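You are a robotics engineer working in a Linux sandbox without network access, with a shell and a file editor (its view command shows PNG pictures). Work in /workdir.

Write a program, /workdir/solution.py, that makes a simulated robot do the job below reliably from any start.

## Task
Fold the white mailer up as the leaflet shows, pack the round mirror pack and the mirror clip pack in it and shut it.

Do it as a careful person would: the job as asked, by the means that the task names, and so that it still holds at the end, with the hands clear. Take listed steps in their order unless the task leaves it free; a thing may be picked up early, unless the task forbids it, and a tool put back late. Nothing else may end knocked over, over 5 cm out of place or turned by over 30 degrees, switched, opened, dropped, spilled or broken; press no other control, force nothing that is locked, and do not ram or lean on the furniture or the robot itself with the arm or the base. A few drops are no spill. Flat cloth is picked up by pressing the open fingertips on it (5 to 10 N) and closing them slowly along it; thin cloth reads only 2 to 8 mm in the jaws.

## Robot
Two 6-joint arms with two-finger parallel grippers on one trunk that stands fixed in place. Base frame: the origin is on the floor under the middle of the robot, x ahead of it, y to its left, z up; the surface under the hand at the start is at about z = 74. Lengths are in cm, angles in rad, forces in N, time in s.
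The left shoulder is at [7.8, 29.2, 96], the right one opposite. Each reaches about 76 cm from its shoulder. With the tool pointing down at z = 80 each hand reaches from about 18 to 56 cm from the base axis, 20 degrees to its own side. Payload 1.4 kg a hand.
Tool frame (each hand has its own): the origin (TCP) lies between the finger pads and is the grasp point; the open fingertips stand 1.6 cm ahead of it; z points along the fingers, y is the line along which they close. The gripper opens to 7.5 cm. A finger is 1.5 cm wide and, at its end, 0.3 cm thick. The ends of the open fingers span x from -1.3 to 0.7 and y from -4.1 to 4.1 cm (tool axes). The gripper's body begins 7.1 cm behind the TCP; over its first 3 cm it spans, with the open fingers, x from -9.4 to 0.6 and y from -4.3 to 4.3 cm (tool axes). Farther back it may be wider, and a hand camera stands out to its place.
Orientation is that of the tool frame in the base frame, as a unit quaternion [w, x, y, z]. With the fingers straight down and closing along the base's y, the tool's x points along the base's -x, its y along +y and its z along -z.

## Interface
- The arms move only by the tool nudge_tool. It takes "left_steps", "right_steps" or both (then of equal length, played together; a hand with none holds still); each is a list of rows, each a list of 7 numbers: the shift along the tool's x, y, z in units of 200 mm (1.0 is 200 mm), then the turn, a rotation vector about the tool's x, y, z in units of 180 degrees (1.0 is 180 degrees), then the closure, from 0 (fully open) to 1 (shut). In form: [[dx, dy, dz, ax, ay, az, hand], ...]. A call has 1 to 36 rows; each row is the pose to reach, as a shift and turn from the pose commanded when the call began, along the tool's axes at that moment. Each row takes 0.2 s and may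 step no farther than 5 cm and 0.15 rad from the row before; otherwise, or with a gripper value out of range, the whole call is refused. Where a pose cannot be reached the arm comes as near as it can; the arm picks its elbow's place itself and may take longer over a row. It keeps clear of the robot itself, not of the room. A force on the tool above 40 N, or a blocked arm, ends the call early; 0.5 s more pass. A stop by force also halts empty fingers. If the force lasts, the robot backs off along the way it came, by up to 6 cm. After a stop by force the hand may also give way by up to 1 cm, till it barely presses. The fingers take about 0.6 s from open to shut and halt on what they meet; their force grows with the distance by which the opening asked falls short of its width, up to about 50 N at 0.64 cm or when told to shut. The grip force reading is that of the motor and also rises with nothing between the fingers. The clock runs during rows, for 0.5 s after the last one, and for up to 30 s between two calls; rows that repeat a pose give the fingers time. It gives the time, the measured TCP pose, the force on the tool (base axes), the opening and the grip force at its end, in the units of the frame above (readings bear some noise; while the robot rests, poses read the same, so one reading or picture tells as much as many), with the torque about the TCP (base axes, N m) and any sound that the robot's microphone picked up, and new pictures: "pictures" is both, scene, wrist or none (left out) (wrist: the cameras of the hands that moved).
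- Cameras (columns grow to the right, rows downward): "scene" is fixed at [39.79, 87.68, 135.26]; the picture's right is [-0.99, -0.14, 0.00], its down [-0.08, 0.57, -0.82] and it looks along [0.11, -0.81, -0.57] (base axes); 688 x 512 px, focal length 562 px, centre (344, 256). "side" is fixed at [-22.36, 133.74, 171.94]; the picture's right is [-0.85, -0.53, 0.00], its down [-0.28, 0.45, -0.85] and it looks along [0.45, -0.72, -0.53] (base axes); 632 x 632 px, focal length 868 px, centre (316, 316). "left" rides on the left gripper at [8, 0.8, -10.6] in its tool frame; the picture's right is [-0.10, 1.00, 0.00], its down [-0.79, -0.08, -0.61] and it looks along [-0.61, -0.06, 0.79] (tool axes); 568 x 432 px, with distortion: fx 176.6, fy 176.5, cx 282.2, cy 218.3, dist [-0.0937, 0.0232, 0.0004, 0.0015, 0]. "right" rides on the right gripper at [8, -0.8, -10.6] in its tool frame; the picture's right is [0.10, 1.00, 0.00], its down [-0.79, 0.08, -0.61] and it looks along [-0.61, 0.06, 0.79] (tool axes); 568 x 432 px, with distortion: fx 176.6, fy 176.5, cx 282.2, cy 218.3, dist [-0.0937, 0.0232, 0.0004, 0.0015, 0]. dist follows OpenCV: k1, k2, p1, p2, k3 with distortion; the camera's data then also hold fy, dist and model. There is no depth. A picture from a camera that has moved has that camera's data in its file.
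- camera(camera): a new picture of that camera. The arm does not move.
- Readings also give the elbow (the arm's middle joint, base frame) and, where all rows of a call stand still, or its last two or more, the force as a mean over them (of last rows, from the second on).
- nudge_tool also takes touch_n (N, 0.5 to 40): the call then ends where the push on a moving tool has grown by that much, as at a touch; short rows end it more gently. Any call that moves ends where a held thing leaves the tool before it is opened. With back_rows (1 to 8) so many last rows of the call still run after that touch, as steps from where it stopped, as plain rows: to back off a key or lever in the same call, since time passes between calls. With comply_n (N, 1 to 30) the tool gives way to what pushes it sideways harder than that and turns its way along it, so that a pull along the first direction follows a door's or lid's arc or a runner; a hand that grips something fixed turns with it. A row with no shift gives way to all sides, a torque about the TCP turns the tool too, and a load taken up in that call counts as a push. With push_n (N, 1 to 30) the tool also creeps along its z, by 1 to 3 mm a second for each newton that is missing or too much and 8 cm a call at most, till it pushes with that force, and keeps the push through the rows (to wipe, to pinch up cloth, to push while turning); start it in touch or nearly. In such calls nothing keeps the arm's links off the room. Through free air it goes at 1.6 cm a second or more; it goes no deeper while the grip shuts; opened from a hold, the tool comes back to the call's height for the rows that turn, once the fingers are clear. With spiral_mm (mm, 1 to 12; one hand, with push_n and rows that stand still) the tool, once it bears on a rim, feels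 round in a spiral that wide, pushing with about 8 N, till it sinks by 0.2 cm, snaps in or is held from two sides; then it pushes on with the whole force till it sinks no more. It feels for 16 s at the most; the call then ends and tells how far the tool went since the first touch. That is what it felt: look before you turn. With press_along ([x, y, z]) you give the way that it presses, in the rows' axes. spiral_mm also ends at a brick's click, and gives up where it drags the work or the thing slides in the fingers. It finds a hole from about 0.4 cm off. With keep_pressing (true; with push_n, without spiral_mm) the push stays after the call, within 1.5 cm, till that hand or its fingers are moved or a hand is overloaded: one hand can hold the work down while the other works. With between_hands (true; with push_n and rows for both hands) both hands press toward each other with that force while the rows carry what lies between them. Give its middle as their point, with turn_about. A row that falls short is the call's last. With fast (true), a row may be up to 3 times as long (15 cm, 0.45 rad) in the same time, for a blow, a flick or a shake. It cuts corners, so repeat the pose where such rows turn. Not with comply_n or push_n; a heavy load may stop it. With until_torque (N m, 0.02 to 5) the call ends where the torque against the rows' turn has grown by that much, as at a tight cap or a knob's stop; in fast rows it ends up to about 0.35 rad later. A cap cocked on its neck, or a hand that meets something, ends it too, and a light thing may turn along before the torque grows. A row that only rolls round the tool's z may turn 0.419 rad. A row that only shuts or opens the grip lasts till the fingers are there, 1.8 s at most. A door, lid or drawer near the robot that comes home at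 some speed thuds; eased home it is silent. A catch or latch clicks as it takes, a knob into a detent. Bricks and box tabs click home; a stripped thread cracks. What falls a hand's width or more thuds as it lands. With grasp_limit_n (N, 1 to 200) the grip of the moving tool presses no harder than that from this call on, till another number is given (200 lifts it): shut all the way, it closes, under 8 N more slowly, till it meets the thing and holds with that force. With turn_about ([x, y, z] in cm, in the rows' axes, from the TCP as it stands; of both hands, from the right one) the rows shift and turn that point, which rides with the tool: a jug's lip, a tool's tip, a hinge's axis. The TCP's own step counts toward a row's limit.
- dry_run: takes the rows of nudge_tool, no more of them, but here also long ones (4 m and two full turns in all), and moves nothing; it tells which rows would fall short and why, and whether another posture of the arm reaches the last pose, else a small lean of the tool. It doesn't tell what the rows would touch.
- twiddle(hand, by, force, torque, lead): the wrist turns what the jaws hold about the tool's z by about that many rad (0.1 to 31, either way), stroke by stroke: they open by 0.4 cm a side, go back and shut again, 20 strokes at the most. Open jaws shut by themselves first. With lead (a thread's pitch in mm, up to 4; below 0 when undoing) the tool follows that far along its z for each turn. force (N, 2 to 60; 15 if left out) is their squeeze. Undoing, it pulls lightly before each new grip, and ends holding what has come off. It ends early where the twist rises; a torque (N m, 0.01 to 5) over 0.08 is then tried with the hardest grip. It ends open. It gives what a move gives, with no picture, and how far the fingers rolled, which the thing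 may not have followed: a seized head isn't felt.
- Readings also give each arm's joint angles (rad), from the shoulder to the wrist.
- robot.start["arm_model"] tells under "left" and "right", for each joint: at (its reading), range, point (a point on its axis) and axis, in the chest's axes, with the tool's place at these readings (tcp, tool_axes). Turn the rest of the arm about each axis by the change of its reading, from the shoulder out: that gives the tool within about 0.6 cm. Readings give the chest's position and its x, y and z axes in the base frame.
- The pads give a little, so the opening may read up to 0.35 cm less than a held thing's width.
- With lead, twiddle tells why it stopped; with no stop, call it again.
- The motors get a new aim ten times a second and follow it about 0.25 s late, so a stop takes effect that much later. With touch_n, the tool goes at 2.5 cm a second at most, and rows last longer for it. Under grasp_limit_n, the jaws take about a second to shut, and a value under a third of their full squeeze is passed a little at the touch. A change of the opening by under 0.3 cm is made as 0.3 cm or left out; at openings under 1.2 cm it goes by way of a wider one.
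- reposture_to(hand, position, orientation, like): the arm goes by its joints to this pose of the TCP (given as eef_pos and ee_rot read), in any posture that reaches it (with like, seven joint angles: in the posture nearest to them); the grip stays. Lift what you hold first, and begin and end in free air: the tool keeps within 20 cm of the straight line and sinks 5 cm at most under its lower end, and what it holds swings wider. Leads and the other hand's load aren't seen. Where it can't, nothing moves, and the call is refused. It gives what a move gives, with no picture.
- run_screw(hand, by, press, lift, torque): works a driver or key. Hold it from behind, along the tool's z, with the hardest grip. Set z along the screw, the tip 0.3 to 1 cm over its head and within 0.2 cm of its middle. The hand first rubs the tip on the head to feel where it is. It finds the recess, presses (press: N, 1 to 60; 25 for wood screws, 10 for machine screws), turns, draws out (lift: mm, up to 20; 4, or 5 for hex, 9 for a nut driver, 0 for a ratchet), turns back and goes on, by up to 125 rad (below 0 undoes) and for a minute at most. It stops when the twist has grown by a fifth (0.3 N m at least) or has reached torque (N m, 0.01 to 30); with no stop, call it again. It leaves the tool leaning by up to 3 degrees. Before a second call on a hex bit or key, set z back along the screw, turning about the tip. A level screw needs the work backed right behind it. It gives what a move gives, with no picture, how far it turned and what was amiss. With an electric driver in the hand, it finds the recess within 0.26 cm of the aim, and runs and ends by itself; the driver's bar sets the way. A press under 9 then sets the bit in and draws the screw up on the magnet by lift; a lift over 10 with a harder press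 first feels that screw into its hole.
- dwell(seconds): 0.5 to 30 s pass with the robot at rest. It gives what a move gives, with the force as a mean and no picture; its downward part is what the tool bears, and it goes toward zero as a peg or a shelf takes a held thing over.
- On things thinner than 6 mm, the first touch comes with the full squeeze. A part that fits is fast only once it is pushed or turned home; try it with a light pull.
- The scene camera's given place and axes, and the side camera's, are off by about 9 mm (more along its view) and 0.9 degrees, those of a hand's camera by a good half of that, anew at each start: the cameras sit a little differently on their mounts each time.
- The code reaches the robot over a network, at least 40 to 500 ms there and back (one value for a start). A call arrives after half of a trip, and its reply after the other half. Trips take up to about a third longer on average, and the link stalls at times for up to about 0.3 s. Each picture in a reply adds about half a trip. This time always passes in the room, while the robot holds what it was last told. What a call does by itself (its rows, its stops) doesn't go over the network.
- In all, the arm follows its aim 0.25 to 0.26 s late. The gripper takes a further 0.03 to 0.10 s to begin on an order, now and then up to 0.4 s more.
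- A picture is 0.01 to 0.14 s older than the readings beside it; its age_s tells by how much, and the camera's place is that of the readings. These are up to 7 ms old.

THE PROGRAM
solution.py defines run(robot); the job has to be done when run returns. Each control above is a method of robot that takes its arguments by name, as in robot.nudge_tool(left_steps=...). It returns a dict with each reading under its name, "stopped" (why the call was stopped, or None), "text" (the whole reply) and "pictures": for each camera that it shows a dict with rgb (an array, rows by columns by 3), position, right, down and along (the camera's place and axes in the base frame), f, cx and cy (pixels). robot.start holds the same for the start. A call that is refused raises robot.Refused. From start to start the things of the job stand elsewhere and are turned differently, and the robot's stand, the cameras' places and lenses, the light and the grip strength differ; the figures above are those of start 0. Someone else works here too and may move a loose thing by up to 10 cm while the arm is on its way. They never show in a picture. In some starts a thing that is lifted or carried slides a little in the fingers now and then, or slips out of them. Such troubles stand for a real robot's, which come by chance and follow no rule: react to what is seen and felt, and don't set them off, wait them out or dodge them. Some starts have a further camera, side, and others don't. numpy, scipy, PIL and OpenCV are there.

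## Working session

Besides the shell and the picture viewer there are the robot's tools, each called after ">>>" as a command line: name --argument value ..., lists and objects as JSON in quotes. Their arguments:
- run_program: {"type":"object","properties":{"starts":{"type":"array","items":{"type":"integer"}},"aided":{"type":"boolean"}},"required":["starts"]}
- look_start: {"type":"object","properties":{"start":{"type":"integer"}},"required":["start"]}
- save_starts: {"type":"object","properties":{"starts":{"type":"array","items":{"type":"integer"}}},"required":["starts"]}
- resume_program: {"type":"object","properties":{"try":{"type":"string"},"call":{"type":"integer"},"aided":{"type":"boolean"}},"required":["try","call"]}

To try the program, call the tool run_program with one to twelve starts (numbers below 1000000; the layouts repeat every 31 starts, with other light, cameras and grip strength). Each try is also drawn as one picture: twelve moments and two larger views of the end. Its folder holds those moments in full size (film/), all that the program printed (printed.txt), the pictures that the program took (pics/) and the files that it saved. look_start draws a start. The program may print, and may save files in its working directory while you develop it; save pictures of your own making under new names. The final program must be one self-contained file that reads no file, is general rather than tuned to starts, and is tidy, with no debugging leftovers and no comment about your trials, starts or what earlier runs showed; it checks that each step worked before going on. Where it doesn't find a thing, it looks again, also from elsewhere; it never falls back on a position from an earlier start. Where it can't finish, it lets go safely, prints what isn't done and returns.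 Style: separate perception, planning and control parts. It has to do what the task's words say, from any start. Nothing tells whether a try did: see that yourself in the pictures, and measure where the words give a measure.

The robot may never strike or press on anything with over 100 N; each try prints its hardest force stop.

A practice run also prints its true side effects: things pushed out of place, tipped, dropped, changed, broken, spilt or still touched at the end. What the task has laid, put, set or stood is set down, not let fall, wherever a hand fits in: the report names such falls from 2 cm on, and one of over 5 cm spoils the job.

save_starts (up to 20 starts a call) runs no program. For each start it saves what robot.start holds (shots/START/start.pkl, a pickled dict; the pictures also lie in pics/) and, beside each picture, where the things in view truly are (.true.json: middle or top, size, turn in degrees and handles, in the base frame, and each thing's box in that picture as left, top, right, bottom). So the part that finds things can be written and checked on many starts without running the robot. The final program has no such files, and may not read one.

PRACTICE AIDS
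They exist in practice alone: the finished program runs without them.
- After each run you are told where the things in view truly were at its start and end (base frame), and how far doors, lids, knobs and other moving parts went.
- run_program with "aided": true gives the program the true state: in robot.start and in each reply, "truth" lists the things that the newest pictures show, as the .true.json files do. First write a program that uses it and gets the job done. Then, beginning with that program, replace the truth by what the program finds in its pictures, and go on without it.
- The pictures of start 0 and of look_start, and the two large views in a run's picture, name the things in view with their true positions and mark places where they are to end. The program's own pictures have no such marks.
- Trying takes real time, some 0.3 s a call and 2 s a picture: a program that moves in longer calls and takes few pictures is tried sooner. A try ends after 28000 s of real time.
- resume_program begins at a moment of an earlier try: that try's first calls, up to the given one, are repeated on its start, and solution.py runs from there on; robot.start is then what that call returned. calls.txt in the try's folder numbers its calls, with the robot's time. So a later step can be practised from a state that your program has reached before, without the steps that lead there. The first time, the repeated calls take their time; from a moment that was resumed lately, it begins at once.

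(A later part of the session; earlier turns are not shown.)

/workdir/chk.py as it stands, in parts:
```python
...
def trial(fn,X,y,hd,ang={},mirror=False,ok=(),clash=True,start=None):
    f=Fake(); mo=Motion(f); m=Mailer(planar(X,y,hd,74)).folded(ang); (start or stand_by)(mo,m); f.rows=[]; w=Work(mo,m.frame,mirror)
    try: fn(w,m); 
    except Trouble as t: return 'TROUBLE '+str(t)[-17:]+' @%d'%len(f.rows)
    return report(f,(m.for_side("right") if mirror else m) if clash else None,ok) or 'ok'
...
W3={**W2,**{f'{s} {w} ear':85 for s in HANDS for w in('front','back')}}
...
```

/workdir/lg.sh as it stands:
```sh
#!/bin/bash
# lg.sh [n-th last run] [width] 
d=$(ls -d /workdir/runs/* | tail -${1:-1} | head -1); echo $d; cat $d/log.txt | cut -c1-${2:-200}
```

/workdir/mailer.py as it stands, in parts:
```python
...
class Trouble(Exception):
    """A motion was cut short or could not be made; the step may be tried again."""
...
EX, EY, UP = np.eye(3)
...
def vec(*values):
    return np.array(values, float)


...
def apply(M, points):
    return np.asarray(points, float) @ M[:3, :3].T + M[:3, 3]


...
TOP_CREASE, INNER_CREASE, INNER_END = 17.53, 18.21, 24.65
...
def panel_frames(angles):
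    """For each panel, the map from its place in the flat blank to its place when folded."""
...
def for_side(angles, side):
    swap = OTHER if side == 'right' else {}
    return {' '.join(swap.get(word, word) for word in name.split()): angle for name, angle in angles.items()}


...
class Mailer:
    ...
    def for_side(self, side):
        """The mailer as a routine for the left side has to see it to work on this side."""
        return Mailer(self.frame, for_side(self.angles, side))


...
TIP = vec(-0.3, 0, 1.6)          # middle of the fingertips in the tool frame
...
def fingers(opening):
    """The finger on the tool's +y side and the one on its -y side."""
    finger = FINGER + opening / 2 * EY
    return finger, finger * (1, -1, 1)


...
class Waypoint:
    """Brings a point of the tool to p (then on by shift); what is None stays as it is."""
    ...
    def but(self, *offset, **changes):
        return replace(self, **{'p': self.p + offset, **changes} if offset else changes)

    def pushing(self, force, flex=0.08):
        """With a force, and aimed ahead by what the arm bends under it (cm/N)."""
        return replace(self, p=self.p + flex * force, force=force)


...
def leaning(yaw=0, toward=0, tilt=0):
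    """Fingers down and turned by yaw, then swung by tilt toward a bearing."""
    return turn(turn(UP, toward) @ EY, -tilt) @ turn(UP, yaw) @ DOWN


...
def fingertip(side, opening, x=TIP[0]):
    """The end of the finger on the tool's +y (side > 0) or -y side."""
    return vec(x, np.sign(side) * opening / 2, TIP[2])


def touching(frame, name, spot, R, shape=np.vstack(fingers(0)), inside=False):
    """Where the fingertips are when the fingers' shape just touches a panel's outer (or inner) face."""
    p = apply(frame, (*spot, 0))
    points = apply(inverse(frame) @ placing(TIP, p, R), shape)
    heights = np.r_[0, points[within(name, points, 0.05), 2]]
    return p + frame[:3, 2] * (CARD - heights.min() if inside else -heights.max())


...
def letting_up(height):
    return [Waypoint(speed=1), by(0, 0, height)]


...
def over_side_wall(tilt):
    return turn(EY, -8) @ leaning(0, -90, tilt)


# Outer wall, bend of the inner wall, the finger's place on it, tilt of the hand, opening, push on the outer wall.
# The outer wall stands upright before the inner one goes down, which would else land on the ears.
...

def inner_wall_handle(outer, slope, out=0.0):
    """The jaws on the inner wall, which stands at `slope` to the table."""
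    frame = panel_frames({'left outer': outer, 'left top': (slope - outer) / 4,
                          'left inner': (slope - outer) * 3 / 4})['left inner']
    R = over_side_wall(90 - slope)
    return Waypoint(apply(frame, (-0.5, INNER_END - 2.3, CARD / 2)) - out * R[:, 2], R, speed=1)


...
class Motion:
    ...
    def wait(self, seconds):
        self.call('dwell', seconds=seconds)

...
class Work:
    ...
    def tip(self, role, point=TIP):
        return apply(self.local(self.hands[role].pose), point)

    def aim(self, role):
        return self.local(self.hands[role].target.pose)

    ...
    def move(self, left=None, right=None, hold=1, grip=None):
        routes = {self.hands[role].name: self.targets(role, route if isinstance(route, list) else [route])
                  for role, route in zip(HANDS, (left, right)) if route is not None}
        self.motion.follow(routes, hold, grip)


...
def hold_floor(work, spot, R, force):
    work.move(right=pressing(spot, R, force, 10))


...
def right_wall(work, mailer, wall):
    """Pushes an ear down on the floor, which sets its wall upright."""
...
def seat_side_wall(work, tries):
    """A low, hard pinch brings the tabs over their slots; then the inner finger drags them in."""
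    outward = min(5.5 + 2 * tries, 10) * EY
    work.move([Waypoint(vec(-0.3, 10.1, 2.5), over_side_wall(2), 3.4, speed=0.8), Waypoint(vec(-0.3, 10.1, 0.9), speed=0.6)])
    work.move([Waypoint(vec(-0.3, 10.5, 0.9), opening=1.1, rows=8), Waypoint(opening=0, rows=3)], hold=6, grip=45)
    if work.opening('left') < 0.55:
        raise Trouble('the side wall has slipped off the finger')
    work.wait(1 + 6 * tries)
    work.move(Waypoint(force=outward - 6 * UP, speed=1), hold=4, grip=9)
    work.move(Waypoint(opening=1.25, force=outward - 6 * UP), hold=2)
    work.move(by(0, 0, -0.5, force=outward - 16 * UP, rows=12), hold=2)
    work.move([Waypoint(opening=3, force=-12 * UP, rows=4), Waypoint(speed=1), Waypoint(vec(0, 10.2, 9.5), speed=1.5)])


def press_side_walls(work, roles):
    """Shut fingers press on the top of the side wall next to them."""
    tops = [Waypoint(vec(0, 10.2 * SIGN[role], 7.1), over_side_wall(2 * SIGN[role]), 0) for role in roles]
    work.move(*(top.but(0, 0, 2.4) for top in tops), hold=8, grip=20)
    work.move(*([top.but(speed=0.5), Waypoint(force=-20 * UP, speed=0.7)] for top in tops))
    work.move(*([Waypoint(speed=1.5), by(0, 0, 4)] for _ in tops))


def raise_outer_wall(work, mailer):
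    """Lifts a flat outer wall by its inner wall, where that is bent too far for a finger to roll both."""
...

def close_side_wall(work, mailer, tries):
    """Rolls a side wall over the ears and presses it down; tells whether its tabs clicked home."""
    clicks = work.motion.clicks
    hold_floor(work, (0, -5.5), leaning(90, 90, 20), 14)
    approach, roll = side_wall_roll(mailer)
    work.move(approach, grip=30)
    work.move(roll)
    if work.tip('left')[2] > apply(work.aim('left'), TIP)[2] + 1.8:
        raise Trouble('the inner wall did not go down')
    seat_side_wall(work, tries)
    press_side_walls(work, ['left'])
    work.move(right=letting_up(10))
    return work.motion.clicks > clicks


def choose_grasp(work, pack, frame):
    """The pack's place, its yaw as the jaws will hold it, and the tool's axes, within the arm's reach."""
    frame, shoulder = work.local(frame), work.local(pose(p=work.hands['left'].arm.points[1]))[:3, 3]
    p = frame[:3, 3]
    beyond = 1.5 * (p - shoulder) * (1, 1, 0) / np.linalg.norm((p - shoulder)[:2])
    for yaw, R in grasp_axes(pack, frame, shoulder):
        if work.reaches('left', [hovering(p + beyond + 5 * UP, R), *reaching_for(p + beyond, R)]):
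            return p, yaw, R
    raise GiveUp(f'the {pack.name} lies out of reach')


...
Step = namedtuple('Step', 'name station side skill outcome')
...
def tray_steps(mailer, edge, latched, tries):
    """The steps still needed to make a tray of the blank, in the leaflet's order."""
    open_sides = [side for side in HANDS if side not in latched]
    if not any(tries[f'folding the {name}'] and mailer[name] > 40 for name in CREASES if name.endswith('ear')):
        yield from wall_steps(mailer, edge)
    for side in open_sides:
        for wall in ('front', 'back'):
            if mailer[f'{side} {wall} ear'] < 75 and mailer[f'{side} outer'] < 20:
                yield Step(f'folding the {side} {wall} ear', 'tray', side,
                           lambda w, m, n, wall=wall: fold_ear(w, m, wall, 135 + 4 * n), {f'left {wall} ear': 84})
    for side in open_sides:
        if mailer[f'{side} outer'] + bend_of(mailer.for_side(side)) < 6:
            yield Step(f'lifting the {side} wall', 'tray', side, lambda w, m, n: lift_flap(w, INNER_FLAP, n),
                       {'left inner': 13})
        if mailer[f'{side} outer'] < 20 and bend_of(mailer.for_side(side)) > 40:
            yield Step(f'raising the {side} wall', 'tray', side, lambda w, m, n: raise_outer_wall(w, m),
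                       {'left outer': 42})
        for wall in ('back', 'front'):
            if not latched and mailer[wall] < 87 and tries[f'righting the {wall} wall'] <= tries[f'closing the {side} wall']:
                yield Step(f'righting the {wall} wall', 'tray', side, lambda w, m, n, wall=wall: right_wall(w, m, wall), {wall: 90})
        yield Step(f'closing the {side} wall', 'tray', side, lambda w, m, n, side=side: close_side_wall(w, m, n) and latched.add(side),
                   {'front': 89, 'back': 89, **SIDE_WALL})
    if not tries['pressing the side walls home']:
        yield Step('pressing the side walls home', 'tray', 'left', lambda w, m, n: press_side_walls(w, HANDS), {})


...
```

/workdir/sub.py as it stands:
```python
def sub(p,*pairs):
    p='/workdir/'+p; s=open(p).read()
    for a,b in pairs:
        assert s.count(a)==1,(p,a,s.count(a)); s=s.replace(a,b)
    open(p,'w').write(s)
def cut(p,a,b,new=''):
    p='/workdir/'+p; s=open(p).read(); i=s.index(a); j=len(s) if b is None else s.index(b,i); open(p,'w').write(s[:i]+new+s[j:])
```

```bash
cd /workdir && cp -r src src_105 && python - <<'E'
from sub import *
cut('src/3_planning.py','# Outer wall, bend of the inner wall','def inner_wall_handle','''# The angle of the outer wall, the bend between it and the inner wall, the fingertip's distance from the inner
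# wall's crease, the tilt of the hand, its opening, and its push inward and downward.
Stage = namedtuple('Stage', 'outer bend radius tilt opening inward down')
RAISING = [Stage(*row) for row in (
    (3, 33, 5.2, 50, 0, 2.2, 0), (10, 44, 5.2, 50, 0, 2.5, 0), (30, 44, 5.2, 50, 0, 2.5, 0.6),
    (50, 42, 5.2, 48, 0, 2.2, 1.2), (70, 40, 5.2, 46, 0, 2, 1.5), (90, 38, 5.2, 45, 0, 2, 1.8))]
# Only a push close to the wall's narrow top breaks that crease in; farther out, the inner crease alone gives way.
ROLLING = [Stage(*row) for row in (
    (65, 25, 1.9, 46, 5.5, 2.5, 0), (89, 32, 1.9, 43, 6, 4, 1), (90, 52, 2, 40, 6.3, 6.5, 3), (90, 75, 2.6, 38, 6.3, 5, 4.5),
    (88, 97, 3.8, 31, 5.2, 4, 4), (88, 120, 4.8, 22, 4.8, 3, 3.6), (88, 142, 4.8, 17, 3.7, 1.5, 2.4),
    (86, 163, 4.6, 10, 2.3, 1.5, 1.3))]


def bend_of(mailer):
    return mailer['left top'] + mailer['left inner']


def on_inner_wall(stage, off=0.0, speed=1.0):
    """The inner fingertip on the inner wall's outer face, or so far off it."""
    top = stage.bend * (0.25 + 0.25 * (stage.bend / 180) ** 2)
    frame = panel_frames({'left outer': stage.outer, 'left top': top, 'left inner': stage.bend - top})['left inner']
    R = over_side_wall(stage.tilt)
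    p = touching(frame, 'left inner', (-0.5, INNER_CREASE + stage.radius), R, fingers(0)[1]) - off * frame[:3, 2]
    waypoint = Waypoint(p, R, stage.opening, fingertip(-1, stage.opening), speed=speed)
    return waypoint.pushing(-stage.inward * EY - stage.down * UP)


def at_rest(stage, outer, bend):
    return stage._replace(outer=outer, bend=bend, inward=0, down=0)


def side_wall_raise(mailer):
    """Shut fingers slide under the inner wall's edge and stand the side wall up. Gives the way up and the way back."""
    outer, bend = mailer['left outer'], bend_of(mailer)
    first = on_inner_wall(at_rest(RAISING[0], outer, bend))
    low = first.but(0, 0.3, max(0.0, 0.3 - first.p[2]))
    approach = [low.but(0, 4, 5, speed=3), low.but(0, 2.5, 1), low.but(0, 1.8, 0, speed=0.4),
                low.but(force=-2 * EY - 0.5 * UP, speed=0.15)]
    up = [on_inner_wall(stage, speed=0.5 if stage.outer < 15 else 1) for stage in RAISING
          if stage.outer + stage.bend > outer + bend + 8]
    back = [on_inner_wall(at_rest(RAISING[0], angle, 20), speed=1.5) for angle in (85, 65, 45)]
    return approach + up, back + [back[-1].but(0, 4, 2)]


def side_wall_roll(mailer):
    """The inner finger rolls the inner wall over, while the outer one keeps the outer wall upright.

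    Gives the approach and the roll, both from the stage at which the wall stands."""
    outer, bend = mailer['left outer'], bend_of(mailer)
    if outer > 78:
        return [Waypoint(vec(-0.3, 9, 11), over_side_wall(2), 7)], [Waypoint(vec(-0.3, 9, 5), speed=1)]
    ahead = [stage for stage in ROLLING if stage.outer > outer + 2 and stage.outer + stage.bend > min(outer + bend, 140) + 8]
    first = on_inner_wall(at_rest(ahead[0], outer, bend)._replace(opening=5.5 if outer + bend < 100 else 7.4), 1.5)
    return [first.but(0, 4, 4, speed=3), first], [on_inner_wall(stage, speed=0.5) for stage in ahead]


''')
cut('src/4_control.py','def close_side_wall','def choose_grasp','''def raise_side_wall(work, mailer):
    up, back = side_wall_raise(mailer)
    hold_floor(work, (0, -5.5), leaning(90, 90, 20), 14)
    work.move(up, grip=30)
    work.wait(8)
    work.move(back)
    work.move(right=letting_up(10))


def close_side_wall(work, mailer, tries):
    """Rolls a side wall over the ears and presses it down; tells whether its tabs clicked home."""
    clicks = work.motion.clicks
    hold_floor(work, (0, -5), leaning(90, 90, 20), 17)
    approach, roll = side_wall_roll(mailer)
    work.move(approach, grip=30)
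    work.move(roll)
    if work.tip('left')[2] > apply(work.aim('left'), TIP)[2] + 1.8:
        raise Trouble('the inner wall did not go down')
    work.wait(8)
    seat_side_wall(work, tries)
    press_side_walls(work, ['left'])
    work.move(right=letting_up(10))
    return work.motion.clicks > clicks


''')
sub('src/4_control.py',("    work.wait(1 + 6 * tries)\n","    work.wait(1)\n"))
sub('src/5_job.py',("""        if mailer[f'{side} outer'] + bend_of(mailer.for_side(side)) < 6:
""","""        outer, bend = mailer[f'{side} outer'], bend_of(mailer.for_side(side))
        if outer + bend < 6:
"""),("""        if mailer[f'{side} outer'] < 20 and bend_of(mailer.for_side(side)) > 40:
            yield Step(f'raising the {side} wall', 'tray', side, lambda w, m, n: raise_outer_wall(w, m),
                       {'left outer': 42})
""","""        if outer < 20 and bend > 40:
            yield Step(f'raising the {side} wall', 'tray', side, lambda w, m, n: raise_outer_wall(w, m),
                       {'left outer': 42})
        if outer + bend < 48:
            yield Step(f'raising the {side} wall', 'tray', side, lambda w, m, n: raise_side_wall(w, m),
                       {'left outer': 48, 'left top': 3, 'left inner': 14})
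"""),("if not latched and mailer[wall] < 87 and","if not latched and outer < 65 and mailer[wall] < 87 and"))
E
./build.sh; ./res.sh 105_start3 300 "steps=2,verbose='the right wall',deep=('side','scene','right'),split=4,no_look=True"
cat > t20.py <<'E'
from chk import *
import mailer as M
for P in ((39.8,0,0),(38.1,2.5,-5),(41.5,-2.5,5),(38.1,-2.5,5),(41.5,2.5,-5)):
    print(P,trial(lambda w,m:M.raise_side_wall(w,m),*P,{**W3,'left inner':9},ok=('left',)),'|',
      trial(lambda w,m:M.right_wall(w,m,'back'),*P,{**W3,'back':76,'left outer':50,'left inner':18},ok=('ear',)),'|',
      trial(lambda w,m:M.right_wall(w,m,'front'),*P,{**W3,'left outer':50,'left inner':18},ok=('ear',)),'|',
      trial(lambda w,m:M.close_side_wall(w,m,0),*P,{**W3,'left outer':48,'left inner':17},clash=False))
E
OMP_NUM_THREADS=1 python t20.py
```

```text
(39.8, 0, 0) ok | ok | ok | TROUBLE ed off the finger @114
(38.1, 2.5, -5) ok | ok | ok | TROUBLE ed off the finger @113
(41.5, -2.5, 5) ok | ok | ok | TROUBLE ed off the finger @114
(38.1, -2.5, 5) ok | ok | ok | TROUBLE ed off the finger @114
(41.5, 2.5, -5) ok | ok | ok | TROUBLE ed off the finger @113
```

```bash
cd /workdir; ls; cat solution.py; wc -l src/*.py
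```

```text
__pycache__
build.sh
chk.py
ctl.py
dev.py
fallback_090.py
feas.py
fk.py
geo.py
harness.py
ident.py
lg.sh
mailer.py
mont.py
old_solution.py
ops.py
pics
res.sh
runs
shots
sm.py
solution.py
src
src_105
start0
sub.py
t.py
t10.py
t11.py
t12.py
t13.py
t14.py
t15.py
t16.py
t17.py
t18.py
t19.py
t2.py
t20.py
t3.py
t4.py
t5.py
t6.py
t7.py
t8.py
t9.py
v
vis.py
x1.py
import sys; sys.path.insert(0,'/workdir')
import harness
def run(robot): harness.main(robot,'/workdir/runs/105_start3/m300.pkl',steps=2,verbose='the right wall',deep=('side','scene','right'),split=4,no_look=True)
   319 src/1_models.py
   453 src/2_perception.py
   523 src/3_planning.py
   502 src/4_control.py
   315 src/5_job.py
  2112 total
```

>>> resume_program --try "105_start3" --call 300 --aided true

```text
start 3: the program ran to its end; ended at 1164 s after 158 calls; force stops 0; side effects: none; picture: runs/108_start3/film.png
truly, at the start (base frame, cm): white mailer middle [37.6, -4.8, 74.1], turned -117.0 degrees; round mirror pack middle [43.2, 30.7, 75.0], turned 60.0 degrees; white mailer inside top [37.9, -5.0, 74.3], turned -117.0 degrees; mirror clip pack middle [45.1, -34.8, 75.0], turned -5.0 degrees; white mailer front wall middle [28.7, -0.4, 74.1], turned to 0.0 degrees (shut 90.0, open 0.0); white mailer left front ear middle [34.8, 11.6, 74.1], turned to -0.0 degrees (shut 90.0, open 0.0); white mailer left outer wall middle [44.0, 7.8, 74.1], turned to 0.0 degrees (shut 90.0, open 0.0); white mailer left wall top middle [45.6, 11.1, 74.1], turned to 0.0 degrees (shut 90.0, open 0.0); white mailer right front ear middle [22.7, -12.5, 74.1], turned to -0.0 degrees (shut 90.0, open 0.0); white mailer left inner wall middle [47.3, 14.4, 74.1], turned to 0.0 degrees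 (shut 90.0, open 0.0); white mailer right outer wall middle [31.2, -17.5, 74.1], turned to 0.0 degrees (shut 90.0, open 0.0); white mailer back wall middle [46.5, -9.4, 74.1], turned to -0.0 degrees (shut 90.0, open 0.0); white mailer right inner wall middle [27.9, -24.1, 74.1], turned to 0.0 degrees (shut 90.0, open 0.0); white mailer left back ear middle [52.5, 2.8, 74.1], turned to 0.0 degrees (shut 90.0, open 0.0); white mailer right wall top middle [29.5, -20.8, 74.1], turned to 0.0 degrees (shut 90.0, open 0.0); white mailer right back ear middle [40.3, -21.3, 74.1], turned to 0.0 degrees (shut 90.0, open 0.0)
truly, at the end (base frame, cm): white mailer middle [41.9, 1.6, 74.1], turned -92.0 degrees; round mirror pack middle [36.3, 44.2, 75.0], turned 71.0 degrees; white mailer inside top [42.3, 1.6, 74.3], turned -92.0 degrees; mirror clip pack middle [38.7, -43.0, 75.0], turned 22.0 degrees; white mailer right wall top middle [41.6, -8.9, 80.8], turned to 93.7 degrees (shut 90.0, open 0.0); white mailer left wall top middle [42.2, 12.1, 80.8], turned to 93.4 degrees (shut 90.0, open 0.0); white mailer left inner wall middle [42.2, 11.7, 77.5], turned to 86.0 degrees (shut 90.0, open 0.0); white mailer left outer wall middle [42.2, 12.4, 77.5], turned to 89.6 degrees (shut 90.0, open 0.0); white mailer right inner wall middle [41.6, -8.5, 77.5], turned to 85.7 degrees (shut 90.0, open 0.0); white mailer right outer wall middle [41.6, -9.3, 77.5], turned to 89.6 degrees (shut 90.0, open 0.0); white mailer left front ear middle [38.5, 12.2, 77.4], turned to 89.6 degrees (shut 90.0, open 0.0); white mailer right front ear middle [37.9, -8.8, 77.4], turned to 89.6 degrees (shut 90.0, open 0.0); white mailer right back ear middle [45.3, -9.0, 77.4], turned to 89.6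 degrees (shut 90.0, open 0.0); white mailer right lid wing middle [52.0, -10.9, 86.3], turned to -1.5 degrees (shut 90.0, open 0.0); white mailer front wall middle [35.2, 1.8, 77.5], turned to 89.3 degrees (shut 90.0, open 0.0); white mailer left lid wing middle [52.1, 13.4, 86.8], turned to 16.2 degrees (shut 90.0, open 0.0)
truly, parts that move: white mailer front wall turns from 90 (shut) to 0 (open) degrees: 0 at the start, 0 to 89.3 on the way, 89.3 at the end; white mailer left front ear turns from 90 (shut) to 0 (open) degrees: -0 at the start, -0 to 89.6 on the way, 89.6 at the end; white mailer left outer wall turns from 90 (shut) to 0 (open) degrees: 0 at the start, 0 to 89.6 on the way, 89.6 at the end; white mailer left wall top turns from 90 (shut) to 0 (open) degrees: 0 at the start, 0 to 93.7 on the way, 93.4 at the end; white mailer right front ear turns from 90 (shut) to 0 (open) degrees: -0 at the start, -0 to 90 on the way, 89.6 at the end; white mailer left inner wall turns from 90 (shut) to 0 (open) degrees: 0 at the start, 0 to 86 on the way, 86 at the end; white mailer right outer wall turns from 90 (shut) to 0 (open) degrees: 0 at the start, 0 to 90.4 on the way, 89.6 at the end; white mailer back wall turns from 90 (shut) to 0 (open) degrees: -0 at the start, -0 to 89.1 on the way, 89.1 at the end
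```

```bash
cd /workdir; ./lg.sh 1 200
```

```text
/workdir/runs/108_start3
[305 950]    (40.8 1.1 -2.3)  
[305 950] == raising the right wall 
[309 960]     . r [-0.1 -5.5  0.4] err [-0.1  0.   0.4] F [-1.  1. 20.] o 0.0 >>  
[313 966]     . l [-0.4 28.1  4.9] err [ 0.1  0.2 -0.4] rot [2. 0. 1.] F [-4. -3.  1.] o 0.0 >>  
[317 970]     . l [-0.6 26.4  1.3] err [-0.1 -0.   0. ] F [1. 1. 1.] o 0.0 >>  
[321 974]     . l [-0.4 25.7  0.4] err [0.1 0.  0.1] F [0. 2. 3.] o 0.0 >>  
[325 979]     . l [-0.6 23.7  0.6] err [-0.1 -0.3  0.3] F [ 5.  6. -0.] o 0.0 >>  ri=14
[329 984]     . l [-0.6 22.5  3. ] err [-0.1 -0.2  0.1] F [ 4.  4. -4.] o 0.0 >>  ro=5 rt=5 ri=23
[333 988]     . l [-0.6 21.   5.6] err [-0.1 -0.4  0.1] F [ 4.  5. -3.] o 0.0 >>  ro=13 rt=9 ri=30
[337 992]     . l [-0.7 18.5  8.8] err [-0.2 -0.3  0. ] F [ 5.  3. -3.] o 0.0 >>  f=88 rfe=82 ro=32 rt=10
[341 996]     . l [-0.7 15.3 10.7] err [-0.2 -0.2 -0.3] F [-1.  2. -3.] o 0.0 >>  rfe=86 rbe=86 ro=52 rt=9
[345 1000]     . l [-0.9 11.4 11.6] err [-0.4 -0.2 -0.4] F [-0.  2. -3.] o 0.0 >>  rfe=88 rbe=88 ro=73 rt=8 ri=27
[349 1005]     . l [-1.   7.7 11. ] err [-0.5  0.2 -0.6] F [-5.  5.  1.] o 0.0 >>  rfe=90 rbe=90 ro=90 rt=10 ri=29
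[354 1018]     . l [-0.4 10.4 12.3] err [ 0.1  0.1 -0.3] F [ 5. -0. -1.] o 0.0 >>  rfe=89 rbe=89 ro=82 rt=4 ri=22
[358 1022]     . l [-0.1 14.7 12.1] err [ 0.4 -0.   0. ] F [-5. -1.  0.] o 0.0 >>  rfe=87 rbe=87 ro=64 rt=3 ri=19
[362 1025]     . l [-0.4 18.6 10. ] err [ 0.1 -0.   0.1] F [-6. -3.  0.] o 0.0 >>  rfe=86 rbe=85 ro=50 rt=1 ri=18
[366 1029]     . l [-0.5 22.5 11.8] err [-0.  -0.1 -0.1] F [-5. -3.  0.] o 0.0 >>  
[370 1034]     . r [ 0.1 -5.1 10.4] err [0.1 0.4 0.4] F [-1. -1. -3.] o 0.0 >>  
[375 1042]    (40.9 1.2 -2.4) rfe=85 ro=51 ri=19 
[375 1042] == closing the right wall 
[379 1053]     . r [-0.2 -5.   0.3] err [-0.2 -0.   0.3] F [-3. -1. 23.] o 0.0 >>  
[383 1060]     . l [-0.2 19.9  5.3] err [-0.   0.   0.2] F [1. 1. 2.] o 5.51 >>  
[387 1064]     . l [-0.4 15.4  7.1] err [-0.2 -0.6  0.3] F [ 6.  2. -2.] o 5.51 >>  rfe=88 rbe=88 ro=70
[391 1070]     . l [-0.5 11.6  7.3] err [-0.3 -0.4  0.1] F [-1.  4. -3.] o 6.08 >>  rfe=90 rbe=90 ro=90 rt=10 ri=27
[395 1074]     . l [-0.6 10.1  7. ] err [-0.4 -1.   0.3] rot [-2.  0. -1.] F [-5.  5.  3.] o 6.37 >>  rt=26 ri=35
[399 1077]     . l [-0.7  9.6  6.1] err [-0.4 -0.6 -0.1] F [-4.  5.  4.] o 6.37 >>  rt=46
[403 1081]     . l [-0.6  8.6  5.7] err [-0.3 -0.3 -0. ] F [-6.  5.  4.] o 5.18 >>  rt=61 ri=34
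[407 1086]     . l [-0.5  8.5  4.4] err [-0.2  0.2  0.3] F [-4.  5.  6.] o 4.82 >>  rt=82
[411 1089]     . l [-0.4  9.   3.6] err [-0.   0.1  0.6] F [-4.  6.  6.] o 3.64 >>  rt=100 ri=37
[412 1094]   ! stopped in row 5 (right hand): the held thing left the tool; the commanded pose is now the measured one
[412 1094]   STOP stopped in row 5 (right hand): the held thing left the tool; the commanded pose is now the measured one
[416 1095]     . l [-0.3  9.7  3.2] err [ 0.2 -0.1  0.7] F [ 0. -0. -0.] o 2.27 >>  ri=59
[421 1109]     . l [-0.1  9.4  1.3] err [ 0.2 -0.7  0.4] rot [-2. -0.  0.] F [ 0. -0.  4.] o 3.42 >>  ro=89 rt=98 ri=58
[425 1116]     . l [-0.  10.4  1.3] err [ 0.3 -0.1  0.4] F [ 7. -6.  0.] o 0.9 >>  ro=90 rt=72 ri=108
[430 1122]     . l [-0.2 11.   1. ] err [0.1 0.5 0.1] F [-1. -5. 11.] o 0.9 >>  rt=73 ri=107
[431 1126]   ! heard: click, click
[434 1126]     . l [-0.3 11.2  0.4] err [-0.   0.7 -0.5] F [ 1. -5.  7.] o 1.33 >>  rt=81 ri=99
[438 1132]     . l [-0.5 11.3 -0.1] err [-0.2  0.8 -0.5] F [ 1. -4. 18.] o 1.33 >>  
[442 1139]     . l [0.1 9.9 9.4] err [ 0.1 -0.3 -0.1] F [ 0.  2. -3.] o 2.95 >>  ri=98
[446 1145]     . l [0.1 9.8 9.7] err [ 0.1 -0.4  0.2] F [ 2.  2. -2.] o 0.0 >>  
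[450 1152]     . l [-0.4 10.   6.3] err [-0.4 -0.2 -0.8] F [ 0.  1. 20.] o 0.0 >>  rt=95 ri=86
[454 1156]     . l [ 0.1  9.7 11.3] err [ 0.1 -0.5  0.2] F [-0.  0. -2.] o 0.0 >>  rt=94
[458 1162]     . r [-0.1 -4.7  9.9] err [-0.1  0.3 -0.1] F [-1. -1. -3.] o 0.0 >>  
[458 1162] END
```

```bash
cd /workdir; cat src/1_models.py
```

```text
"""Folds a mailer from its flat blank, packs the two mirror packs in it and shuts it.

Lengths are in cm, forces in N, torques in N m and angles in degrees (arm joints in rad).
The mailer's frame has its origin on the table under the middle of its floor, x toward the lid,
y to the left and z up. The parts of this file: geometry, models, perception, planning, control
and the job itself.
"""
import re
from collections import Counter, namedtuple
from copy import copy
from dataclasses import dataclass, field, replace

import cv2
import numpy as np
from scipy.ndimage import map_coordinates
from scipy.optimize import least_squares
from scipy.spatial.transform import Rotation


class Trouble(Exception):
    """A motion was cut short or could not be made; the step may be tried again."""


class GiveUp(Exception):
    """The job cannot be finished."""


# ======================================================================================
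# Geometry
# ======================================================================================

EX, EY, UP = np.eye(3)
ZERO = np.zeros(3)
HANDS = ('left', 'right')
SIGN = {'left': 1, 'right': -1}
OTHER = {'left': 'right', 'right': 'left'}


def vec(*values):
    return np.array(values, float)


def cross(a, b):
    return np.stack([a[..., 1] * b[..., 2] - a[..., 2] * b[..., 1],
                     a[..., 2] * b[..., 0] - a[..., 0] * b[..., 2],
                     a[..., 0] * b[..., 1] - a[..., 1] * b[..., 0]], -1)


def from_rotvec(v):
    return cv2.Rodrigues(np.asarray(v, float))[0]


def to_rotvec(R):
    return Rotation.from_matrix(R).as_rotvec()


def turn(axis, degrees):
    return from_rotvec(np.radians(degrees) * axis)


def pose(R=np.eye(3), p=ZERO):
    M = np.eye(4)
    M[:3, :3], M[:3, 3] = R, p
    return M


def inverse(M):
    return pose(M[:3, :3].T, -M[:3, :3].T @ M[:3, 3])


def apply(M, points):
    return np.asarray(points, float) @ M[:3, :3].T + M[:3, 3]


def twist(x):
    """The pose given by a rotation vector and a shift."""
    return pose(from_rotvec(x[:3]), x[3:6])


def planar(x, y, heading, z=0.0):
    return pose(turn(UP, heading), (x, y, z))


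def heading_of(M):
    return np.degrees(np.arctan2(M[1, 0], M[0, 0]))


def wrap(degrees, period=360):
    return (degrees + period / 2) % period - period / 2


def placing(point, p, R):
    """The pose with orientation R that brings its own `point` to p."""
    return pose(R, np.asarray(p, float) - R @ np.asarray(point, float))


def between(A, B, share, point):
    """The pose part way from A to B; `point` moves on a straight line."""
    R = A[:3, :3] @ from_rotvec(share * to_rotvec(A[:3, :3].T @ B[:3, :3]))
    return placing(point, (1 - share) * apply(A, point) + share * apply(B, point), R)


def gap(A, B):
    """Distance (cm) and angle (rad) between two poses."""
    return np.linalg.norm(A[:3, 3] - B[:3, 3]), np.linalg.norm(to_rotvec(A[:3, :3].T @ B[:3, :3]))


# ======================================================================================
# Models: the mailer, the packs, the gripper and the arm
# ======================================================================================

TABLE = 74.0                    # height of the table; the calibration refines it
CARD = 0.3                      # thickness of the board
HALF_DEPTH = 6.65               # floor: middle to the front and back creases
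HALF_WIDTH = 10.83              # floor: middle to the side creases
WALL = 6.65                     # height of a wall's panel
LID_CREASE, TUCK_CREASE, TUCK_END = 13.37, 26.32, 32.5
WING_CREASE, WING_END = 9.72, 15.35
EAR_CREASE = 10.5
TOP_CREASE, INNER_CREASE, INNER_END = 17.53, 18.21, 24.65

Panel = namedtuple('Panel', 'parent hinge axis outline')


def lay_out_blank():
    """The panels as they lie in the flat blank. Every crease stands at 90 in the shut box."""
    def both_sides(half):
        return half + [(x, -y) for x, y in reversed(half)]

    panels = {
        'floor': (None, (0, 0), EY, both_sides([(HALF_DEPTH, HALF_WIDTH), (-HALF_DEPTH, HALF_WIDTH)])),
        'front': ('floor', (-HALF_DEPTH, 0), EY,
                  both_sides([(-HALF_DEPTH, EAR_CREASE), (-HALF_DEPTH - WALL, EAR_CREASE)])),
        'back': ('floor', (HALF_DEPTH, 0), -EY, both_sides([(LID_CREASE, EAR_CREASE), (HALF_DEPTH, EAR_CREASE)])),
        'lid': ('back', (LID_CREASE, 0), -EY, both_sides([(TUCK_CREASE, WING_CREASE), (LID_CREASE, WING_CREASE)])),
        'tuck': ('lid', (TUCK_CREASE, 0), -EY,
                 both_sides([(TUCK_END, 7), (31.8, 8.4), (30.4, 9.1), (TUCK_CREASE, 9.1)]))}
    ear = [(6.95, EAR_CREASE), (13.05, EAR_CREASE), (12.85, 14.2), (11.5, 16.65), (7.4, 16.65), (6.95, 16.3)]
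    wing = [(13.75, WING_CREASE), (25.75, WING_CREASE), (23.7, WING_END), (19, WING_END), (17, 14.1),
            (15.2, 12.6), (14.2, 11.3)]
    outer = [(-6.75, HALF_WIDTH), (6.75, HALF_WIDTH), (6.75, TOP_CREASE), (-6.75, TOP_CREASE)]
    top = [(-6.35, TOP_CREASE), (6.35, TOP_CREASE), (6.35, INNER_CREASE), (-6.35, INNER_CREASE)]
    inner = [(-6.35, INNER_CREASE), (6.35, INNER_CREASE), (6.1, INNER_END), (-6.1, INNER_END)]
    for side, s in SIGN.items():
        for name, parent, crease, outline in (
                ('front ear', 'front', EAR_CREASE, [(-x, y) for x, y in reversed(ear)]),
                ('back ear', 'back', EAR_CREASE, ear), ('wing', 'lid', WING_CREASE, wing),
                ('outer', 'floor', HALF_WIDTH, outer), ('top', f'{side} outer', TOP_CREASE, top),
                ('inner', f'{side} top', INNER_CREASE, inner)):
            panels[f'{side} {name}'] = (parent, (0, s * crease), s * EX, [(x, s * y) for x, y in outline][::s])
    return {name: Panel(parent, vec(*hinge, CARD / 2), axis, np.array(outline, float))
            for name, (parent, hinge, axis, outline) in panels.items()}


PANELS = lay_out_blank()
CREASES = [name for name in PANELS if name != 'floor']


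def panel_frames(angles):
    """For each panel, the map from its place in the flat blank to its place when folded."""
    frames = {'floor': np.eye(4)}
    for name in CREASES:
        panel = PANELS[name]
        R = turn(panel.axis, angles.get(name, 0))
        frames[name] = frames[panel.parent] @ pose(R, panel.hinge - R @ panel.hinge)
    return frames


def carried_by(name):
    """A panel and all that hang on it."""
    return [name] + [n for child in CREASES if PANELS[child].parent == name for n in carried_by(child)]


def within(name, points, margin=0.0):
    """Which points of the blank's plane lie in a panel's (convex) outline."""
    corners = PANELS[name].outline
    along = np.roll(corners, -1, 0) - corners
    outward = np.c_[along[:, 1], -along[:, 0]] / np.linalg.norm(along, axis=1)[:, None]
    return (points[..., :2] @ outward.T < (corners * outward).sum(1) + margin).all(-1)


def for_side(angles, side):
    swap = OTHER if side == 'right' else {}
    return {' '.join(swap.get(word, word) for word in name.split()): angle for name, angle in angles.items()}


@dataclass
class Mailer:
    frame: np.ndarray
    angles: dict = field(default_factory=lambda: dict.fromkeys(CREASES, 0.0))

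    def __getitem__(self, crease):
        return self.angles[crease]

    def folded(self, changes):
        return Mailer(self.frame, {**self.angles, **changes})

    def shifted(self, x, y, heading):
        return Mailer(self.frame @ planar(x, y, heading), self.angles)

    def for_side(self, side):
        """The mailer as a routine for the left side has to see it to work on this side."""
        return Mailer(self.frame, for_side(self.angles, side))


Pack = namedtuple('Pack', 'name size colour hand')
PACKS = (Pack('round mirror pack', (5.8, 5.8, 2.1), 'teal', 'left'),
         Pack('mirror clip pack', (8.4, 4.4, 2.0), 'orange', 'right'))

SPAN = 7.5                       # widest opening of the jaws
TIP = vec(-0.3, 0, 1.6)          # middle of the fingertips in the tool frame
DOWN = np.diag([-1.0, 1.0, -1.0])


def block(near, far, counts):
    """Points that fill the solid between two rectangles, each given as (x0, x1, y0, y1, z)."""
    return np.array([(x, y, c[4]) for c in np.linspace(near, far, counts[2])
                     for x in np.linspace(c[0], c[1], counts[0]) for y in np.linspace(c[2], c[3], counts[1])])


FINGER = block((-1.05, 0.45, 0, 0.3, 1.6), (-7, 0.7, 0, 2.6, -7.1), (7, 3, 18))
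HOUSING = (block((-9.4, 0.8, -5.5, 5.5, -7.1), (-9.4, 0.8, -5.5, 5.5, -10.1), (4, 5, 2)),
           block((-7.8, -1, -3.4, 3.4, -10), (-7.8, -1, -3.4, 3.4, -24), (3, 3, 6)))
CAMERA_ARM = block((-2, 10.5, -2.2, 2.2, -10), (-2, 10.5, -2.2, 2.2, -13.5), (5, 2, 2))


def fingers(opening):
    """The finger on the tool's +y side and the one on its -y side."""
    finger = FINGER + opening / 2 * EY
    return finger, finger * (1, -1, 1)


class Arm:
    """Kinematics of one arm, with its calibration and the softness of its joints."""

    JOINTS = [0, 1, 3, 4, 5, 6]
    STIFFNESS = vec(80, 80, 80, 10, 10, 10)             # N m / rad
    DRIFT = vec(-0.0008, 0.0025, 0.003, 0, 0.001, 0)    # rad, where a joint rests off its aim
    LINK_WEIGHTS = vec(1.2, 1.2, 0.8, 1.0) * 0.0981     # N m per cm of lever
    # Expected size of the errors: joint zeros, camera mount, arm base and sag under gravity.
    SPREAD = np.r_[[0.03] * 6, [0.008] * 3, [0.4] * 3, 0.002, 0.004, 0.004, [0.15] * 3, 0.002, 0.002, 0.008, 0.003]

    def __init__(self, model, chest, mount):
        self.home = np.array(model['at'])[self.JOINTS]
        self.low, self.high = np.array(model['range'])[self.JOINTS].T
        self.points = np.array(model['point'])[self.JOINTS] + chest
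        axes = np.array(model['axis'])[self.JOINTS]
        self.axes = axes / np.linalg.norm(axes, axis=1)[:, None]
        self.tool = pose(Rotation.from_matrix(np.array(model['tool_axes']).T).as_matrix(), model['tcp'] + chest)
        self.mount = mount
        self.errors = np.zeros(len(self.SPREAD))

    def chain(self, q):
        """The tool's pose as the robot reads it, and a point and the axis of each joint."""
        R, p = np.eye(3), ZERO
        points, axes = np.empty((6, 3)), np.empty((6, 3))
        for i in range(6):
            points[i], axes[i] = R @ self.points[i] + p, R @ self.axes[i]
            R = R @ from_rotvec(self.axes[i] * (q[i] - self.home[i]))
            p = points[i] - R @ self.points[i]
        return pose(R, p) @ self.tool, points, axes

    def gravity(self, q):
        M, P, A = self.chain(q)
        centres = np.array([(P[1] + P[2]) / 2, (P[2] + P[3]) / 2, P[4], apply(M, (-4.4, 0, -11))])
        return np.array([self.LINK_WEIGHTS[j - 1:] @ (cross(centres[j - 1:] - P[j], -UP) @ A[j])
                         for j in range(1, 5)])

    def true_chain(self, q, errors=None):
        """As chain, but where the tool really is."""
        errors = self.errors if errors is None else errors
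        M, points, axes = self.chain(q + errors[:6] + np.r_[0, errors[18:] * self.gravity(q), 0])
        return twist(errors[12:18]) @ M, points, axes

    def camera(self, q, errors=None):
        errors = self.errors if errors is None else errors
        return self.true_chain(q, errors)[0] @ self.mount @ twist(errors[6:12])

    def solve(self, goal, q, true=True):
        """Joint angles near q that bring the tool to a pose, and the remaining error (about cm)."""
        weights, margin = vec(1, 1, 1, 20, 20, 20), 0.04 if true else 0.0
        for _ in range(30):
            M, points, axes = self.true_chain(q) if true else self.chain(q)
            error = np.r_[goal[:3, 3] - M[:3, 3], to_rotvec(goal[:3, :3] @ M[:3, :3].T)] * weights
            if np.abs(error).max() < 0.004:
                break
            J = np.vstack([cross(axes, M[:3, 3] - points).T, axes.T]) * weights[:, None]
            step = np.linalg.solve(J.T @ J + 0.5 * np.eye(6), J.T @ error)
            blocked = ((q <= self.low + margin) & (step < 0)) | ((q >= self.high - margin) & (step > 0))
            if blocked.any():
                J[:, blocked] = 0
                step = np.linalg.solve(J.T @ J + 0.5 * np.eye(6), J.T @ error)
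            step *= 0.4 / max(0.4, np.abs(step).max())
            q = np.clip(q + step, self.low + margin, self.high - margin)
        return q, np.linalg.norm(error)

    def reaches(self, goal, q):
        """Whether the tool gets to a pose with the elbow still bent."""
        q, miss = self.solve(goal, q)
        joints = self.chain(q)[1]
        return miss < 0.05 and np.linalg.norm(joints[3] - joints[1]) < 49.5

    def friction_lag(self, q):
        """How far each joint trails its aim while it moves."""
        P = self.chain(q)[1]
        reach, forearm = np.linalg.norm((P[3] - P[1])[:2]), np.linalg.norm((P[3] - P[2])[:2])
        return vec(0.0068, 0.0075 + 0.0004 * reach, 0.002 + 0.0006 * forearm, 0.0145, 0.015, 0.013)

    def deflection(self, q, wrench):
        """How far the joints' aims must lead for the fingertips to exert a force and a torque."""
        M, points, axes = self.chain(q)
        return (cross(axes, apply(M, TIP) - points) @ wrench[:3] / 100 + axes @ wrench[3:]) / self.STIFFNESS

    def solids(self, q, opening):
        """The arm as a list of convex clouds of points; the last one is the camera's arm."""
        M, joints, _ = self.true_chain(q)
        cube = block((-4, 4, -4, 4, -4), (-4, 4, -4, 4, 4), (2, 2, 2))
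        links = [np.vstack([cube + p for p in np.linspace(joints[i], joints[i + 1], 4)]) for i in (1, 2, 3)]
        return links + [apply(M, part) for part in (*fingers(opening), *HOUSING, CAMERA_ARM)]
```

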